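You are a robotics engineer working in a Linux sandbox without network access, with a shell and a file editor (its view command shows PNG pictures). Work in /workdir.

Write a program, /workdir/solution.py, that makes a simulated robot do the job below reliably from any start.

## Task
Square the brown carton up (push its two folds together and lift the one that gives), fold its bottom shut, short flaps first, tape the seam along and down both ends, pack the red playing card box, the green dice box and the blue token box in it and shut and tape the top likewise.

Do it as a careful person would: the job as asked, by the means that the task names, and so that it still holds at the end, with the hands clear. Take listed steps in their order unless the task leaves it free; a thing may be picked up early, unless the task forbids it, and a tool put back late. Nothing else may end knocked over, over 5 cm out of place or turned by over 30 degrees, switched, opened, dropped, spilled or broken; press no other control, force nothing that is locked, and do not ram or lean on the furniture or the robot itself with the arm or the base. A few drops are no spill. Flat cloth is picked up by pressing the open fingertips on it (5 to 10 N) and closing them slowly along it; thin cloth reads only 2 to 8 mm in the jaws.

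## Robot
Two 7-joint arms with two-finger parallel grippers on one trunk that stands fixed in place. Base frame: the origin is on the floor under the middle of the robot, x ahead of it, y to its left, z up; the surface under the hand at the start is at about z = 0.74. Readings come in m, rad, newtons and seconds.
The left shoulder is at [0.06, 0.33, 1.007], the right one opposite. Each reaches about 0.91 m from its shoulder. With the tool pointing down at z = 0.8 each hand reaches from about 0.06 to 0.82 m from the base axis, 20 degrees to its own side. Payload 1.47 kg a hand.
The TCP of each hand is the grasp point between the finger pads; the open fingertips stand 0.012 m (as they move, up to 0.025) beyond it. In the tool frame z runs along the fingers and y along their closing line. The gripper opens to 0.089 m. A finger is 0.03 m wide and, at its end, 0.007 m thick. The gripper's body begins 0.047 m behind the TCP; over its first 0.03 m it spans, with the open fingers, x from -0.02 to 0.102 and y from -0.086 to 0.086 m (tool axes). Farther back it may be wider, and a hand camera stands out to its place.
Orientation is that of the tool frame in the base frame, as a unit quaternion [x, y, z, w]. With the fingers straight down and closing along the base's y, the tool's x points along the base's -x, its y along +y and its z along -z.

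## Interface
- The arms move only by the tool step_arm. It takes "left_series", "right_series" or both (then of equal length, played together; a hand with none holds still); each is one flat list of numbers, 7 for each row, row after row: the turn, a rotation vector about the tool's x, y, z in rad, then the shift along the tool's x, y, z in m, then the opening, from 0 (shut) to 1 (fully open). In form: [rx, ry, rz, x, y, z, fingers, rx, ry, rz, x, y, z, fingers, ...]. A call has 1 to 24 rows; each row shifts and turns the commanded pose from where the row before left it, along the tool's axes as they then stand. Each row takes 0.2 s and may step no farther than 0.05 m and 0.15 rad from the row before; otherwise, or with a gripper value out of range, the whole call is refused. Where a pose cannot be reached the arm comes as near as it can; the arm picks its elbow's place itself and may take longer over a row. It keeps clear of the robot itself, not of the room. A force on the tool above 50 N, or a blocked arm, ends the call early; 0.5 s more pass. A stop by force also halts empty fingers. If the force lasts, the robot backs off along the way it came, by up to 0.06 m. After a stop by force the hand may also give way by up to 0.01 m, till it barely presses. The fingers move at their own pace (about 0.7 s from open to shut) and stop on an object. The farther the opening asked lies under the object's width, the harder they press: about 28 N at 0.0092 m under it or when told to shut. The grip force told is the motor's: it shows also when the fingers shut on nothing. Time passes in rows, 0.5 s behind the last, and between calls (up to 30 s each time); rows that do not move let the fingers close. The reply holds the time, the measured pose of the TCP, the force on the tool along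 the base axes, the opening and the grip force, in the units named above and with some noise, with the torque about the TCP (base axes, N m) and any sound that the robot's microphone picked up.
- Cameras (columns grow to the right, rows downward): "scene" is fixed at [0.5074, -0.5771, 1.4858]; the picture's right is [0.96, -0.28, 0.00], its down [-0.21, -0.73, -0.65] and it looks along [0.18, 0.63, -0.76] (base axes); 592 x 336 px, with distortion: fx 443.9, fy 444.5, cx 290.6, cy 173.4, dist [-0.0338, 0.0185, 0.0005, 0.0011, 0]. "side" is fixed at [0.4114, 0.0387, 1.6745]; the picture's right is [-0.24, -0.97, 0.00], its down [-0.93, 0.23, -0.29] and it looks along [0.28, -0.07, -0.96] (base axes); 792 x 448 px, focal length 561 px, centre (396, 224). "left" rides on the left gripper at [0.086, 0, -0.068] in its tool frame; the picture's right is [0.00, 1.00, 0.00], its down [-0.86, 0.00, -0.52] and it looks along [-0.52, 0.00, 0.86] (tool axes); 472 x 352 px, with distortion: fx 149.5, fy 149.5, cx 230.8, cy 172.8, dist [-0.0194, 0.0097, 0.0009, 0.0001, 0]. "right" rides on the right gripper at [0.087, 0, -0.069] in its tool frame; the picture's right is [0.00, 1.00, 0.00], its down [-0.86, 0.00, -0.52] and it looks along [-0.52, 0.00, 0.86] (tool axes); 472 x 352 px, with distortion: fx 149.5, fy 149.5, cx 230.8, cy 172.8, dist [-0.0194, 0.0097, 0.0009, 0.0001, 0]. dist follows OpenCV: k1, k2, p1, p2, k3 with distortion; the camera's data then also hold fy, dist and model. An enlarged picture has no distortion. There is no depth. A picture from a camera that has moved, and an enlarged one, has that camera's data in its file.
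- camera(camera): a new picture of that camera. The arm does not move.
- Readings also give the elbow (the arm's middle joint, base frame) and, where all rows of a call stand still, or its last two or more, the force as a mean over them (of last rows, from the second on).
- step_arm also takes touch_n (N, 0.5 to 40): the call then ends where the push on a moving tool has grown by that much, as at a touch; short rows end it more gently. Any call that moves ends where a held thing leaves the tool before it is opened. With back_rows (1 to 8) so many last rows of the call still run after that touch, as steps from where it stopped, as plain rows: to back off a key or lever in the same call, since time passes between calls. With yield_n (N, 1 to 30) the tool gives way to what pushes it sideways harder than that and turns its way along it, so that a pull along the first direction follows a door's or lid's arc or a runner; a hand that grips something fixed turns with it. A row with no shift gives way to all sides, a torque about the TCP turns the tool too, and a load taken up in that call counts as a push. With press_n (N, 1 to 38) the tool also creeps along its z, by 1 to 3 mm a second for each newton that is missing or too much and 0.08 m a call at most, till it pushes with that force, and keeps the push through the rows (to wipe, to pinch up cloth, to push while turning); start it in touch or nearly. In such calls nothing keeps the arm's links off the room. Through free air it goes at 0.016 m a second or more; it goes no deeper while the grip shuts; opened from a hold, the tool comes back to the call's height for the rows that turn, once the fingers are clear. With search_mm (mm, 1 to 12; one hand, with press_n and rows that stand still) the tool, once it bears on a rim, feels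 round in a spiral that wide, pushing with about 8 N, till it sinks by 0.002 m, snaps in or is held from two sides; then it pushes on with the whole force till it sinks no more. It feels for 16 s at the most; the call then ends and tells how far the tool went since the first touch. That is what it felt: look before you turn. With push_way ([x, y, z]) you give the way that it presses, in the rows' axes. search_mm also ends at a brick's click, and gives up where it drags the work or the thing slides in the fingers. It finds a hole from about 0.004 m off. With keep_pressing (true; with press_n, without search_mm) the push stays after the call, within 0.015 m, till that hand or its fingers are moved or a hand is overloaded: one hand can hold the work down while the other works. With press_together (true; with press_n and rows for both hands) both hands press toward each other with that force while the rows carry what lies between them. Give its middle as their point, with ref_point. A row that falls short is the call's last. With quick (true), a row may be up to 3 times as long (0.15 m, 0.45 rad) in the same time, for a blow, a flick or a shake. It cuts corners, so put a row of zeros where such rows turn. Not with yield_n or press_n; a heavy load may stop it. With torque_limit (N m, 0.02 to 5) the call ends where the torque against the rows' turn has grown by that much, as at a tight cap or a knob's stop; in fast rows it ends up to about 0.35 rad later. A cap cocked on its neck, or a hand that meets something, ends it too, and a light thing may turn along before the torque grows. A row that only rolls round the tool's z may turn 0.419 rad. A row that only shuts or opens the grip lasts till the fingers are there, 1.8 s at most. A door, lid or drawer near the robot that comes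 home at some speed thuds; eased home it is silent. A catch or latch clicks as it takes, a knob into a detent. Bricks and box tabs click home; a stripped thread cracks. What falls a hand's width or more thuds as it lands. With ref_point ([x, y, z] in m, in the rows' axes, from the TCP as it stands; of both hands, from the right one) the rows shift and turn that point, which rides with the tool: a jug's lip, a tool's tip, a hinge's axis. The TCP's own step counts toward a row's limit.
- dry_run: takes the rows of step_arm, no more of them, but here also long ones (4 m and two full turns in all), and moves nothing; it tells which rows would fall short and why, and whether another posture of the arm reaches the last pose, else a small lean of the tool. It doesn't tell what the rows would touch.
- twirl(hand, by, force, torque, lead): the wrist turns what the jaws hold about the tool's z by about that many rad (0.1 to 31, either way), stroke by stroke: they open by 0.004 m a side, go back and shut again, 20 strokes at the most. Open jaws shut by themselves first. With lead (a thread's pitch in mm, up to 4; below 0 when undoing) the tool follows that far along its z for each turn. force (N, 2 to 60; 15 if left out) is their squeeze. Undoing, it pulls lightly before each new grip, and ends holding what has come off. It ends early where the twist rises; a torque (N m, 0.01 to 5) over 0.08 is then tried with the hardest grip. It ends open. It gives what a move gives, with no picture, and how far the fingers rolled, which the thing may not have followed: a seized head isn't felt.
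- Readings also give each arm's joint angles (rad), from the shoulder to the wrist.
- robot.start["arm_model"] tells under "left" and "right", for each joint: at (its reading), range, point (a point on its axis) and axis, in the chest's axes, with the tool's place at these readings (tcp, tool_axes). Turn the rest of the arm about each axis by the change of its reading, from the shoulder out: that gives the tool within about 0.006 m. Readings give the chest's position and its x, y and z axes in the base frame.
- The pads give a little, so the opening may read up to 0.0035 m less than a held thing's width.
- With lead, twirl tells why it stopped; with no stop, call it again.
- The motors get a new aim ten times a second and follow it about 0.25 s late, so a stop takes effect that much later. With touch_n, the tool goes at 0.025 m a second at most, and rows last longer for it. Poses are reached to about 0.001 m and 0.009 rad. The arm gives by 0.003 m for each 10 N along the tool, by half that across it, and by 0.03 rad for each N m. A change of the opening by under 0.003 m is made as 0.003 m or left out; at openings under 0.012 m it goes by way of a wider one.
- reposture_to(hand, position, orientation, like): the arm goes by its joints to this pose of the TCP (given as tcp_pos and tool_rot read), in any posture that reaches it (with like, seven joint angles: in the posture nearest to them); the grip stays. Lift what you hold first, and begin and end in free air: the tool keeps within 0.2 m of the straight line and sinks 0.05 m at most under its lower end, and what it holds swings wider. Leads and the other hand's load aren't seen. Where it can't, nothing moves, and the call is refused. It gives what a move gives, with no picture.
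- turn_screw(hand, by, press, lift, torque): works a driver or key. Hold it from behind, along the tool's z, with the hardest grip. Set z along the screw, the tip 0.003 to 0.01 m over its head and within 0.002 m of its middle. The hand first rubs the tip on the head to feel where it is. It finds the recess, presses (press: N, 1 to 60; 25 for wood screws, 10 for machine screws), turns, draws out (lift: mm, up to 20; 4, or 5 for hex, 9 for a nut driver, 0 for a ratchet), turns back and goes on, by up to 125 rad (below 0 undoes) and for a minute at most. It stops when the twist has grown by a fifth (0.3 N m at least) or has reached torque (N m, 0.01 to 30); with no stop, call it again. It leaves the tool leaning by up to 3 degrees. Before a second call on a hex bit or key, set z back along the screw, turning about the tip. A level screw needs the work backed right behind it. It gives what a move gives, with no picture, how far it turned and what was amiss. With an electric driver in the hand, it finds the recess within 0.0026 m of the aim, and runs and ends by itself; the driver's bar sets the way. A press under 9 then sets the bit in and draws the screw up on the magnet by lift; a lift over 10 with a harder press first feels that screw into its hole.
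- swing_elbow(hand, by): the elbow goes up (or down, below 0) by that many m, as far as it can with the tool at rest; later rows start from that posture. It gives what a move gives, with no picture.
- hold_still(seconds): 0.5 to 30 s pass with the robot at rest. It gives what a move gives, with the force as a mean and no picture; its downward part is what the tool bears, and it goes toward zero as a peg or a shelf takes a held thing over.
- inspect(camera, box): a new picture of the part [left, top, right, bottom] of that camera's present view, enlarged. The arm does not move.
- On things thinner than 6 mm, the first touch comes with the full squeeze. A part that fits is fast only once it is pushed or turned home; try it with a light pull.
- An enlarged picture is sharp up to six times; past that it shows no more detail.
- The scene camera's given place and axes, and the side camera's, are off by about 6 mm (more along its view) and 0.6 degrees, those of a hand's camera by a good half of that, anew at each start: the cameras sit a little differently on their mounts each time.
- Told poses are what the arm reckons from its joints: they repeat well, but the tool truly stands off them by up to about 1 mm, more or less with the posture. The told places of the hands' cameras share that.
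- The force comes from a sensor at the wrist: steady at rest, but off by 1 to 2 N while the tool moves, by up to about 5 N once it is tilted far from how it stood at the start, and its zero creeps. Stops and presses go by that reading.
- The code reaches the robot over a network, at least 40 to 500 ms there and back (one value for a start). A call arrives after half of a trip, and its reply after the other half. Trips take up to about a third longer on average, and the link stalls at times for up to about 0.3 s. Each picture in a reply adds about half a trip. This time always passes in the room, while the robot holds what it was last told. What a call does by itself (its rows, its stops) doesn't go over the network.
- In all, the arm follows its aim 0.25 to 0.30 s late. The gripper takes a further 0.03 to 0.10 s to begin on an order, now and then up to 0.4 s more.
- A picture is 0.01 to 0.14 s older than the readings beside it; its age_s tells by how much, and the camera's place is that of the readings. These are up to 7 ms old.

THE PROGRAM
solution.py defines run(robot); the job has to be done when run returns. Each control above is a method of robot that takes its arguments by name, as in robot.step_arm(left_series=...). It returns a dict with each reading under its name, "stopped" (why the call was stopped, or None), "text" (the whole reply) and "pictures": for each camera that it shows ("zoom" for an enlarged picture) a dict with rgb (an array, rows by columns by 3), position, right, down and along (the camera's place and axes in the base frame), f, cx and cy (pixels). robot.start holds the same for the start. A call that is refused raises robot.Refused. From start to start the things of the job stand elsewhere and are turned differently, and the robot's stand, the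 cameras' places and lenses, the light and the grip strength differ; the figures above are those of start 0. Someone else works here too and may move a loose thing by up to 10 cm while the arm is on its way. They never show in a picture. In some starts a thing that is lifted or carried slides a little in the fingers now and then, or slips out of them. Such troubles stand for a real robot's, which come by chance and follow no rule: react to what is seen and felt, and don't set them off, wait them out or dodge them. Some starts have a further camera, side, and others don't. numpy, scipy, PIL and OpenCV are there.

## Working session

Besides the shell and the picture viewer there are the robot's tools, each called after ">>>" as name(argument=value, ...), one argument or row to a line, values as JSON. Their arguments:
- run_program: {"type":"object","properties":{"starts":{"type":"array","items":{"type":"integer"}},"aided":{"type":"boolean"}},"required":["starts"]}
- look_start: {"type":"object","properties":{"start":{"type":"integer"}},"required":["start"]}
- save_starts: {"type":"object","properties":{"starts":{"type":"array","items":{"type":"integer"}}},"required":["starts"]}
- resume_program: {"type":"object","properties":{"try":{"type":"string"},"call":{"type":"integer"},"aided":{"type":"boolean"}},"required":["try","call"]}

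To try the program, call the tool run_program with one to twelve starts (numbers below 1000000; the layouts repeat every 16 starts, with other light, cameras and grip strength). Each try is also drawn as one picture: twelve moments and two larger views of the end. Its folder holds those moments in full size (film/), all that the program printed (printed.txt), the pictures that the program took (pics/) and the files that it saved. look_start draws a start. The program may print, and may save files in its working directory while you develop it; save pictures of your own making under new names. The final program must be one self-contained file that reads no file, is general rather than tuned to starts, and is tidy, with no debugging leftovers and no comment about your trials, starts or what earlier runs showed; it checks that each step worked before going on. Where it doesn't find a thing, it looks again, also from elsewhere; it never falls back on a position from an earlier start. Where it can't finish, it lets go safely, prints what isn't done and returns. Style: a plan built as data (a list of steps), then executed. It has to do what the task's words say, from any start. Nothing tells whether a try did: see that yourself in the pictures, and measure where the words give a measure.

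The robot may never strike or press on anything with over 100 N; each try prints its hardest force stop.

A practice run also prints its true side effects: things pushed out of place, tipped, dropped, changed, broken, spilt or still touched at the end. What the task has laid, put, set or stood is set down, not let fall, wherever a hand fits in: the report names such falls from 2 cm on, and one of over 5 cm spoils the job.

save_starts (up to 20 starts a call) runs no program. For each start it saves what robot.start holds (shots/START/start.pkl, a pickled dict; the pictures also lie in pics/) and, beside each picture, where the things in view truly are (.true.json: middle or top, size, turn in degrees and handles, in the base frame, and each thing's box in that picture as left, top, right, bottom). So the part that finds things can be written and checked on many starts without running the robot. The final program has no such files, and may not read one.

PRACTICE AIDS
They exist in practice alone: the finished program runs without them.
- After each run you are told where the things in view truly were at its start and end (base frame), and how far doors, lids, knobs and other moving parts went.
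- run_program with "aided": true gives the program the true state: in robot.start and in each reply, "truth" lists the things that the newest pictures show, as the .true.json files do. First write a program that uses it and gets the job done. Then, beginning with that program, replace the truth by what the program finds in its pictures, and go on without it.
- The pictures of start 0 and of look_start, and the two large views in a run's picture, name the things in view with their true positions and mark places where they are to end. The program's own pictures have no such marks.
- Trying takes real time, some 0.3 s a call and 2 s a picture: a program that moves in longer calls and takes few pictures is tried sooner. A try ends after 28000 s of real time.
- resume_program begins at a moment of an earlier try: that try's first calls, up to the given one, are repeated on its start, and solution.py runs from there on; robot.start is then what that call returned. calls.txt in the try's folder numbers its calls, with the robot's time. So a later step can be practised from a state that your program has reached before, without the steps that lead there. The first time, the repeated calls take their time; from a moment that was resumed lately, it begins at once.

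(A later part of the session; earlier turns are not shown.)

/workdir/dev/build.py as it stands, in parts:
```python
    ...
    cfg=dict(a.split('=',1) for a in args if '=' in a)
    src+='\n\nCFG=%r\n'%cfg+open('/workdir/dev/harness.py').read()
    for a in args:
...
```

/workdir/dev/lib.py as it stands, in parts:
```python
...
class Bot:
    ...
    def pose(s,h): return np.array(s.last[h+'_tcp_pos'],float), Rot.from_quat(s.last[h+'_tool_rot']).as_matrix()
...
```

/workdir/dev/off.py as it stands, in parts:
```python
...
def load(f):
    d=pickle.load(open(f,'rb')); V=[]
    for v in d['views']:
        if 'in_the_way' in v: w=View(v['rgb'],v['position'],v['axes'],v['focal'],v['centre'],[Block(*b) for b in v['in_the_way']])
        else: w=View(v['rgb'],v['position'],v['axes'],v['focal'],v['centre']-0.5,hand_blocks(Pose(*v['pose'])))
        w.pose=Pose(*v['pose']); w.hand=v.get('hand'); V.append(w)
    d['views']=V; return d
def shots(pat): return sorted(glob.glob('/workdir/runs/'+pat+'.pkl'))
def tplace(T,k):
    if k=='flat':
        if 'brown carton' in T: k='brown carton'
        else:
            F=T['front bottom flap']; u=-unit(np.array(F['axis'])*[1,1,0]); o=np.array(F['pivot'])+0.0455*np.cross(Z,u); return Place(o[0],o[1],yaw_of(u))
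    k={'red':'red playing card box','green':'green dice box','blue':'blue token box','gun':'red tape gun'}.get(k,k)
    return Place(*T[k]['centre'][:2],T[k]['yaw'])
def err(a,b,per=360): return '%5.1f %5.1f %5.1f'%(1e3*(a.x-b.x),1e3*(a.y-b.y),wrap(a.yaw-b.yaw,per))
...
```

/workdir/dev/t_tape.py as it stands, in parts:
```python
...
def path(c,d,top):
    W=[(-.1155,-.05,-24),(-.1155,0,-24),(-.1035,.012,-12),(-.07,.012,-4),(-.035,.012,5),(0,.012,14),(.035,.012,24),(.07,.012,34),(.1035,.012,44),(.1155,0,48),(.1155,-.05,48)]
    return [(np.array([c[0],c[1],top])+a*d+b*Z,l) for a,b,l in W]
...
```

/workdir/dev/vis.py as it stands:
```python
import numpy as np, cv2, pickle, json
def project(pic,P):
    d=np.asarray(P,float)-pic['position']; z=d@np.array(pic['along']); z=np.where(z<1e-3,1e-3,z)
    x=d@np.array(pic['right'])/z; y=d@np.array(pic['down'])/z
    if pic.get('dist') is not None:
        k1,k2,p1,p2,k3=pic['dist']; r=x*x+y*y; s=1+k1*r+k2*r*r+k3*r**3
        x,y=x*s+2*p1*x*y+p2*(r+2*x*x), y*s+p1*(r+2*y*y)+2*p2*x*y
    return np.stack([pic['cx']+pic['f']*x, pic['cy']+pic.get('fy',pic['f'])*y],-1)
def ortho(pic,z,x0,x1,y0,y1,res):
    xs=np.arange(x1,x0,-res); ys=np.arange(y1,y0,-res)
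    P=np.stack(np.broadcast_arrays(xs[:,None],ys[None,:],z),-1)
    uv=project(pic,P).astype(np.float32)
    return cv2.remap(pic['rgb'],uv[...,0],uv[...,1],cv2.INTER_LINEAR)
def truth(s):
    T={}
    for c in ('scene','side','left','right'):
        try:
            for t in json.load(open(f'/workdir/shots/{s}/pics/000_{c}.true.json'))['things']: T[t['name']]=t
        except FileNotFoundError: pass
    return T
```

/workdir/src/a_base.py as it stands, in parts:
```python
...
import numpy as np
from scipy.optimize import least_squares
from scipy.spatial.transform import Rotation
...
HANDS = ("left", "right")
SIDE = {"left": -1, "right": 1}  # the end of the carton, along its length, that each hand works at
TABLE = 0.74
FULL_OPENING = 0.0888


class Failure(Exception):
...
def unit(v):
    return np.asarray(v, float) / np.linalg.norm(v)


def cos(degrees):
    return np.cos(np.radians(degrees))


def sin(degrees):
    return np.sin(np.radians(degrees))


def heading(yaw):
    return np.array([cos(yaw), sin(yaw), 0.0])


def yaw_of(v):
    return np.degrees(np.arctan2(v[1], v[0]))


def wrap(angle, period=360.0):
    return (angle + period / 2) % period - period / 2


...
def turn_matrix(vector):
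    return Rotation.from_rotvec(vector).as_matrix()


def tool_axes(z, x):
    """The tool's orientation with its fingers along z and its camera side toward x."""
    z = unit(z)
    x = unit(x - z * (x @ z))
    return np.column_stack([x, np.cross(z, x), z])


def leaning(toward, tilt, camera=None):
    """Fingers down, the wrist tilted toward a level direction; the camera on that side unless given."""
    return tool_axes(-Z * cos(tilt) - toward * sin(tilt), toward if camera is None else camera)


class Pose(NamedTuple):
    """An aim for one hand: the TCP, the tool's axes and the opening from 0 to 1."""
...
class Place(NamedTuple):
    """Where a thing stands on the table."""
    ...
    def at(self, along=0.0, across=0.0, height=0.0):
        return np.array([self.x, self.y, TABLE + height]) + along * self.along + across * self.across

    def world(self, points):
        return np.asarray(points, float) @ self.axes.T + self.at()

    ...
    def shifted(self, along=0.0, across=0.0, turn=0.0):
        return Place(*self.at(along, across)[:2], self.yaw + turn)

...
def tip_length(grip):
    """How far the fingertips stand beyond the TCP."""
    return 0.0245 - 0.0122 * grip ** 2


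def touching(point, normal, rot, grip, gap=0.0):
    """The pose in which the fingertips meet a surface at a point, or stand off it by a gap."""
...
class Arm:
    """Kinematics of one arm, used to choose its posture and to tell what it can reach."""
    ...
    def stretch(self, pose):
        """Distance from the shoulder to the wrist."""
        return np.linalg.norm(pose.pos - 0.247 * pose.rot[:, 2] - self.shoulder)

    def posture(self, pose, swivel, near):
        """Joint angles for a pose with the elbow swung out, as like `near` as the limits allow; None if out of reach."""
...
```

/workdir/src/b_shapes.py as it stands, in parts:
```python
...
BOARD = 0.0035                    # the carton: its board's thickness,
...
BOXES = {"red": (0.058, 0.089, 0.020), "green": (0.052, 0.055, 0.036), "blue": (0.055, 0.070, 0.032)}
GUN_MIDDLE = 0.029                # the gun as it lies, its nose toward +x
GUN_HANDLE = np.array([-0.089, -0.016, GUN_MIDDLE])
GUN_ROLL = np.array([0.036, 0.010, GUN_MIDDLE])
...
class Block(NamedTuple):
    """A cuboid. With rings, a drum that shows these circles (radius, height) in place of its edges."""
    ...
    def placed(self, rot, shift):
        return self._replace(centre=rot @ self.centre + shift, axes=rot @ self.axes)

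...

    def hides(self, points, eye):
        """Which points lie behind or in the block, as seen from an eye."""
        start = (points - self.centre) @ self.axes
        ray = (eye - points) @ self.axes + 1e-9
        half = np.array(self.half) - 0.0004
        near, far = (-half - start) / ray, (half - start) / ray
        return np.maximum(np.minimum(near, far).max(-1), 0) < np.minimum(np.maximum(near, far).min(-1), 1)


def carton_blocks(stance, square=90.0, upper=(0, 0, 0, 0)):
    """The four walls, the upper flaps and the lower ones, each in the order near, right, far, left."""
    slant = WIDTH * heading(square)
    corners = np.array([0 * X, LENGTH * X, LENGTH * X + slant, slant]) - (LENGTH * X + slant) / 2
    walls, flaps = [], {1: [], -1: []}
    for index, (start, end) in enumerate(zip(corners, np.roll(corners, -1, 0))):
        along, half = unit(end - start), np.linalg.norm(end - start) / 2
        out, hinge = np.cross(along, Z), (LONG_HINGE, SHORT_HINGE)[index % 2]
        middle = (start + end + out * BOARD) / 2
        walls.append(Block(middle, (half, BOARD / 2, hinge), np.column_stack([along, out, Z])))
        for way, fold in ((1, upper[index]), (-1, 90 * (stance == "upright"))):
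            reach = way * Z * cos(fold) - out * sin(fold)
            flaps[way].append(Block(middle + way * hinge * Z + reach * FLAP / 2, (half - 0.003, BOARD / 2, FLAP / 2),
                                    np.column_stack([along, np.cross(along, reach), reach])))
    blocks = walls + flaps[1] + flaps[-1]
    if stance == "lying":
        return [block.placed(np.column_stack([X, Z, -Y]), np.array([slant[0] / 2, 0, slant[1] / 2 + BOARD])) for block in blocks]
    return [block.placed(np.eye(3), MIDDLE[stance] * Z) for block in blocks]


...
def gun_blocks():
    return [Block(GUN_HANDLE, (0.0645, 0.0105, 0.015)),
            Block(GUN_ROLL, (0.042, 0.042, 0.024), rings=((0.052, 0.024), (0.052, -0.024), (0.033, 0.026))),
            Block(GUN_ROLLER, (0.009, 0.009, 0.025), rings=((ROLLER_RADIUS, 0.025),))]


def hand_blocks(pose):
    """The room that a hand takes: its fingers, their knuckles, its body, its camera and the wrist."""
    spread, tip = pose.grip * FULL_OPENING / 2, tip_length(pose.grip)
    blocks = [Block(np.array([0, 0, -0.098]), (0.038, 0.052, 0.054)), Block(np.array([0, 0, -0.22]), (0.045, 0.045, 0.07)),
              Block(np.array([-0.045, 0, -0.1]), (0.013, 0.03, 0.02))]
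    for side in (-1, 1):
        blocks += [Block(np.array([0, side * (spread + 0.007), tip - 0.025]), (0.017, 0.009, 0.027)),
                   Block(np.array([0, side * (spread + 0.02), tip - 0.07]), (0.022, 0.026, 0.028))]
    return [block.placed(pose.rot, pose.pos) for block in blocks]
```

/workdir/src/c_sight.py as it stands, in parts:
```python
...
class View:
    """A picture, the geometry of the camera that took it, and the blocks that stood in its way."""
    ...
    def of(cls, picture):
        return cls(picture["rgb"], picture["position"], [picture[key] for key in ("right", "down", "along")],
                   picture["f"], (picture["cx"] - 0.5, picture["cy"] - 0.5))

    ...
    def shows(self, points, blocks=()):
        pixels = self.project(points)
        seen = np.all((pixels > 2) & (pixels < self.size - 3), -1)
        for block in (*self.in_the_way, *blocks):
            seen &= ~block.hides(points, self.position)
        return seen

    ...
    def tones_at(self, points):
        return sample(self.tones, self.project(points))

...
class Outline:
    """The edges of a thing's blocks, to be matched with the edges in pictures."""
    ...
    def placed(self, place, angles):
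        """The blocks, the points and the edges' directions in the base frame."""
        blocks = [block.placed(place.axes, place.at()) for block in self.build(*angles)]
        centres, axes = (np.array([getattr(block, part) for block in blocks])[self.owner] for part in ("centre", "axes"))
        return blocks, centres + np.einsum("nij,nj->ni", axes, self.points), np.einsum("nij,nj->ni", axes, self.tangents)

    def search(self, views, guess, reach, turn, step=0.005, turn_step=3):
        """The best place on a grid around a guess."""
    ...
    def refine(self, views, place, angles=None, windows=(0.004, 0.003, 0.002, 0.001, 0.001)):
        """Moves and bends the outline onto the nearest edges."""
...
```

View /workdir/m.png

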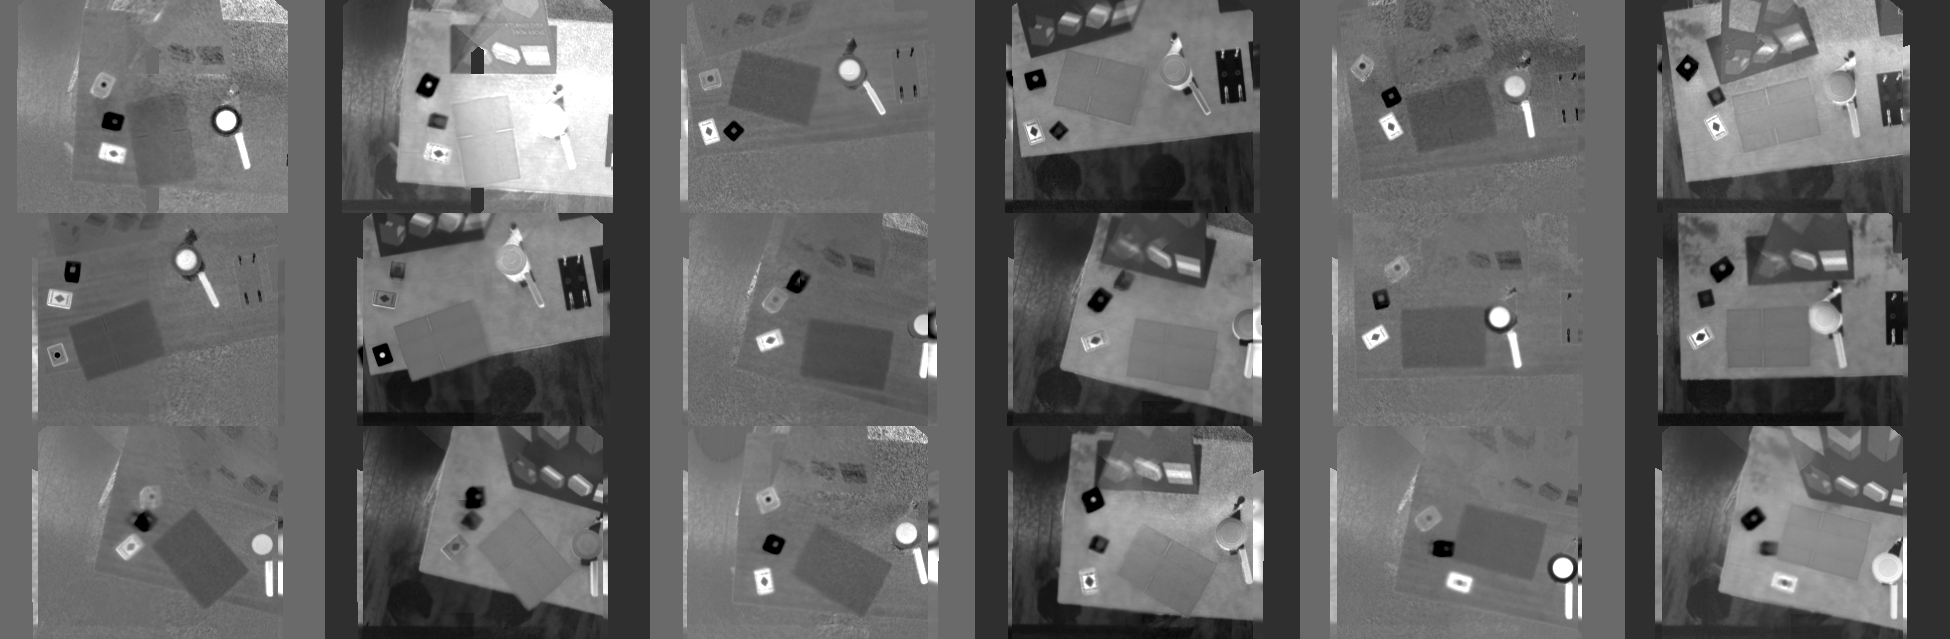

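```bash
cd /workdir; python - <<'E'
s=open('/workdir/src/b_shapes.py').read()
s=s.replace("GUN_HANDLE = np.array([-0.089, -0.016, GUN_MIDDLE])","GUN_HANDLE = np.array([-0.089, -0.0165, GUN_MIDDLE])")
s=s.replace("Block(GUN_HANDLE, (0.0645, 0.0105, 0.015))","Block(GUN_HANDLE, (0.064, 0.0102, 0.013))").replace("rings=((0.052, 0.024), (0.052, -0.024), (0.033, 0.026))","rings=((0.054, 0.024), (0.036, 0.024))")
s=s.replace("""blocks = [Block(np.array([0, 0, -0.098]), (0.038, 0.052, 0.054)), Block(np.array([0, 0, -0.22]), (0.045, 0.045, 0.07)),""","""blocks = [Block(np.array([0, 0, -0.098]), (0.031, 0.052, 0.052)), Block(np.array([0, 0, -0.22]), (0.042, 0.042, 0.07)),""")
open('/workdir/src/b_shapes.py','w').write(s)
E
cat > src/d_survey.py <<'E'


# ---------------------------------------------------------------------------- the view from above

CELL = 0.004
REDNESS, BROWNNESS = np.array([0, 1, -1]), np.array([0, 1, 1])


class Look(NamedTuple):
    """How a thing looks from above: its hue, its full contrast in that hue, its height, its patches and its symmetry."""
    hue: np.ndarray
    contrast: float
    height: float
    patches: tuple
    period: float


LOOKS = {"carton": Look(-REDNESS, 0.25, 0.01, ((0.07, 0, 0.17, 0.114),), 360),
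         "gun": Look(REDNESS, 0.6, 0.05, ((*GUN_HANDLE[:2], 0.064, 0.0105), (*GUN_ROLL[:2], 0.031, 0.031)), 360),
         **{colour: Look(np.array(hue), contrast, BOXES[colour][2], ((0, 0, BOXES[colour][0] / 2, BOXES[colour][1] / 2),), 180)
            for colour, hue, contrast in (("red", REDNESS, 0.9), ("green", (0, -1, 0.5), 1.2), ("blue", (0, -0.4, -1), 1.4))}}


def level_grid(place, reach, height):
    offsets = np.arange(-round(reach / CELL), round(reach / CELL) + 1) * CELL
    return place.at(height=height) + offsets[:, None, None] * place.along + offsets[None, :, None] * place.across


def hue_map(view, grid, hue, blocks=()):
    """A hue over a grid of points, counted from its usual value there, and where the view shows the grid."""
    seen = view.shows(grid.reshape(-1, 3), blocks).reshape(grid.shape[:2])
    values = view.tones_at(grid) @ hue
    return np.float32((values - (np.median(values[seen]) if seen.any() else 0)) * seen), np.float32(seen)


def spot(views, look, guess, reach, blocks=()):
    """The place within reach of a guess where a thing stands out best from its surroundings, and by what share of its contrast."""
    size = max(np.hypot(abs(x) + a, abs(y) + b) for x, y, a, b in look.patches) + 0.02
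    grid = level_grid(guess._replace(yaw=0), reach + size, look.height)
    maps = [hue_map(view, grid, look.hue, blocks) for view in views]
    maps = [(np.clip(values / look.contrast, -0.5, 1), seen) for values, seen in maps]
    within = np.linalg.norm(grid - guess.at(), axis=-1) < reach + 0.02
    best = (-np.inf, guess)
    for yaw in np.arange(0, look.period, 6):
        local = Place(0, 0, yaw).local(level_grid(Place(0, 0, 0), size, 0))
        outside = np.min([np.maximum(abs(local[..., 0] - x) - a, abs(local[..., 1] - y) - b) for x, y, a, b in look.patches], 0)
        kernels = [np.float32(part / part.sum()) for part in (outside < 0, (outside > 0.003) & (outside < 0.02))]
        total, count = 0, 0
        for values, seen in maps:
            (inner, inner_seen), (outer, outer_seen) = (
                [cv2.filter2D(image, -1, kernel, borderType=cv2.BORDER_CONSTANT) for image in (values, seen)] for kernel in kernels)
            weight = np.minimum(inner_seen, outer_seen) ** 2
            total = total + weight * (inner / (inner_seen + 1e-3) - outer / (outer_seen + 1e-3))
            count = count + weight
        scores = total / np.maximum(count, 0.8) * within
        best = max(best, (scores.max(), Place(*grid.reshape(-1, 3)[scores.argmax(), :2], yaw)))
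    return best[::-1]


def border(views, start, reach, span, rise):
    """The clearest straight border ahead of a place, across its heading, at which wood begins (rise 1) or ends (-1)."""
    best = (-np.inf, start)
    for turn in np.arange(-24, 25, 2):
        place = start.shifted(turn=turn)
        ahead, aside = np.arange(0, reach, CELL), np.arange(-span, span, 3 * CELL)
        grid = place.at() + ahead[:, None, None] * place.along + aside[None, :, None] * place.across
        total, count = 0, 0
        for values, seen in (hue_map(view, grid, BROWNNESS) for view in views):
            both = seen[4:] * seen[:-4]
            total = total + (np.clip(rise * (values[4:] - values[:-4]), -0.4, 0.4) * both).sum(1)
            count = count + both.sum(1)
        scores = gaussian_filter1d(total / np.maximum(count, len(aside)), 1)
        best = max(best, (scores.max(), place.shifted(ahead[scores.argmax() + 2])))
    return best[::-1]
E
sed -i 's/^from scipy.optimize/from scipy.ndimage import gaussian_filter1d\nfrom scipy.optimize/' src/a_base.py
cat > /tmp/t.py <<'E'
import sys; sys.path.insert(0,'/workdir/dev')
from off import *
import vis
ims=[]
for f in shots('03[89]*/*survey')[1:]:
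    d=load(f); V=d['views']; T={**vis.truth(int(f.split('start')[1].split('/')[0])%16),**d['all']}; t0=time.time(); out=f[14:26]; F={}
    for k,g,r in (('carton',Place(.55,-.15,0),.35),('gun',Place(.58,-.55,0),.35),('red',Place(.58,-.05,0),.4),('green',Place(.58,-.05,0),.4),('blue',Place(.58,-.05,0),.4)):
        B=[b.placed(F['gun'].axes,F['gun'].at()) for b in gun_blocks()] if 'gun' in F else []
        p,s=spot(V,LOOKS[k],g,r,B); F[k]=p
        try: t=tplace(T,'flat' if k=='carton' else k)
        except KeyError: t=p
        if k=='carton' and abs(wrap(p.yaw-t.yaw))>90: p=p.shifted(0.14,0,180)
        out+=' | %s %.2f'%(err(p,t,LOOKS[k].period).replace('.0',''),s)
    fr,s1=border(V,Place(.2,-.22,0),.4,.4,1); le,s2=border(V,fr.shifted(.2,0,90),.6,.17,-1)
    m=fr.local(F['gun'].at())[1]+0.27
    ba,s3=border(V,fr.shifted(.25,m),.35,.15,-1)
    print(out,'%.1fs'%(time.time()-t0)); print('      front',np.round(fr,3),'%.2f'%s1,'left',np.round(le,3),'%.2f'%s2,'back',np.round(ba,3),'%.2f'%s3,'depth %.3f'%fr.local(ba.at())[0])
E
python /tmp/t.py
```

```text
038_start13/ |  13.7 229.9  86.8 0.30 |   0  -1  -3 0.80 |  -0  -4  -4 0.52 |  -3  -0   2 0.50 |  -2   2   2 0.37 15.6s
      front [ 0.244 -0.223 -4.   ] 0.27 left [ 0.59   0.038 62.   ] 0.11 back [ 0.708 -0.264  0.   ] 0.35 depth 0.465
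039_start16/ |  -8.8   2.7   3 0.39 |   3   5   0 0.70 |  -2  -4  -6 0.54 |  -1  -1   2 0.51 |  -7  -2  -4 0.34 15.9s
      front [ 0.415 -0.197  6.   ] 0.32 left [  0.534   0.276 100.   ] 0.13 back [ 0.85 -0.11 18.  ] 0.27 depth 0.442
039_start17/ |   4  -1  -1 0.32 |   6  -2  -4 0.69 |   4  -2   1 0.57 |   1  -3  87 0.49 |  -5  -4   8 0.33 15.4s
      front [ 0.315 -0.204  8.   ] 0.30 left [ 0.462  0.184 98.   ] 0.21 back [ 0.726 -0.176 18.   ] 0.33 depth 0.412
039_start18/ |  -2.3  -0.9  -1 0.41 |   0   0   0 0.87 |  -5  -6  -2 0.41 | -18  -4   6 0.34 |  -0  -4  -2 0.39 15.1s
      front [ 0.394 -0.172 14.   ] 0.20 left [  0.48    0.254 106.   ] 0.13 back [ 0.877 -0.102 10.   ] 0.32 depth 0.485
039_start19/ |   7  -3  -3 0.34 |   7  -5  -4 0.70 |   2  -2  -2 0.48 | -12  19  82 0.29 |   2   5   1 0.27 15.2s
      front [  0.297  -0.244 -14.   ] 0.29 left [ 0.569  0.018 76.   ] 0.15 back [  0.723  -0.445 -10.   ] 0.19 depth 0.461
039_start20/ |   4  -4  -1 0.29 |   5  -2   1 0.83 |  -2  -4   0 0.52 |  -1  -7 -26 0.32 |  -8  -1   1 0.26 15.4s
      front [ 0.34  -0.215  2.   ] 0.32 left [ 0.526  0.184 92.   ] 0.17 back [ 0.716 -0.153  4.   ] 0.19 depth 0.378
039_start21/ |  -4   1.8   0.7 0.40 |   0   2  -1 0.59 |  -3  -5  -5 0.41 |  -5  -2  14 0.32 |  -6   0   2 0.36 15.8s
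      front [  0.351  -0.258 -14.   ] 0.26 left [ 0.711  0.005 62.   ] 0.11 back [  0.737  -0.44  -16.   ] 0.31 depth 0.418
039_start22/ |   0  -0.8  -1 0.31 |   2   0  -1 0.75 |  -0  -4   1 0.53 |  -0   2 -90 0.50 | -11  -7  89 0.38 15.8s
      front [ 0.26  -0.224 -4.   ] 0.26 left [ 0.48   0.061 86.   ] 0.18 back [ 0.736 -0.378 -4.   ] 0.27 depth 0.486
039_start23/ |  -3.9  -7.1   2 0.30 |   3   0   0 0.82 |   4  -4  -1 0.51 |  -1  -1 -85 0.42 |  -6  15  70 0.31 15.5s
      front [  0.282  -0.237 -12.   ] 0.28 left [ 0.535 -0.009 78.   ] 0.17 back [  0.696  -0.436 -12.   ] 0.26 depth 0.446
```

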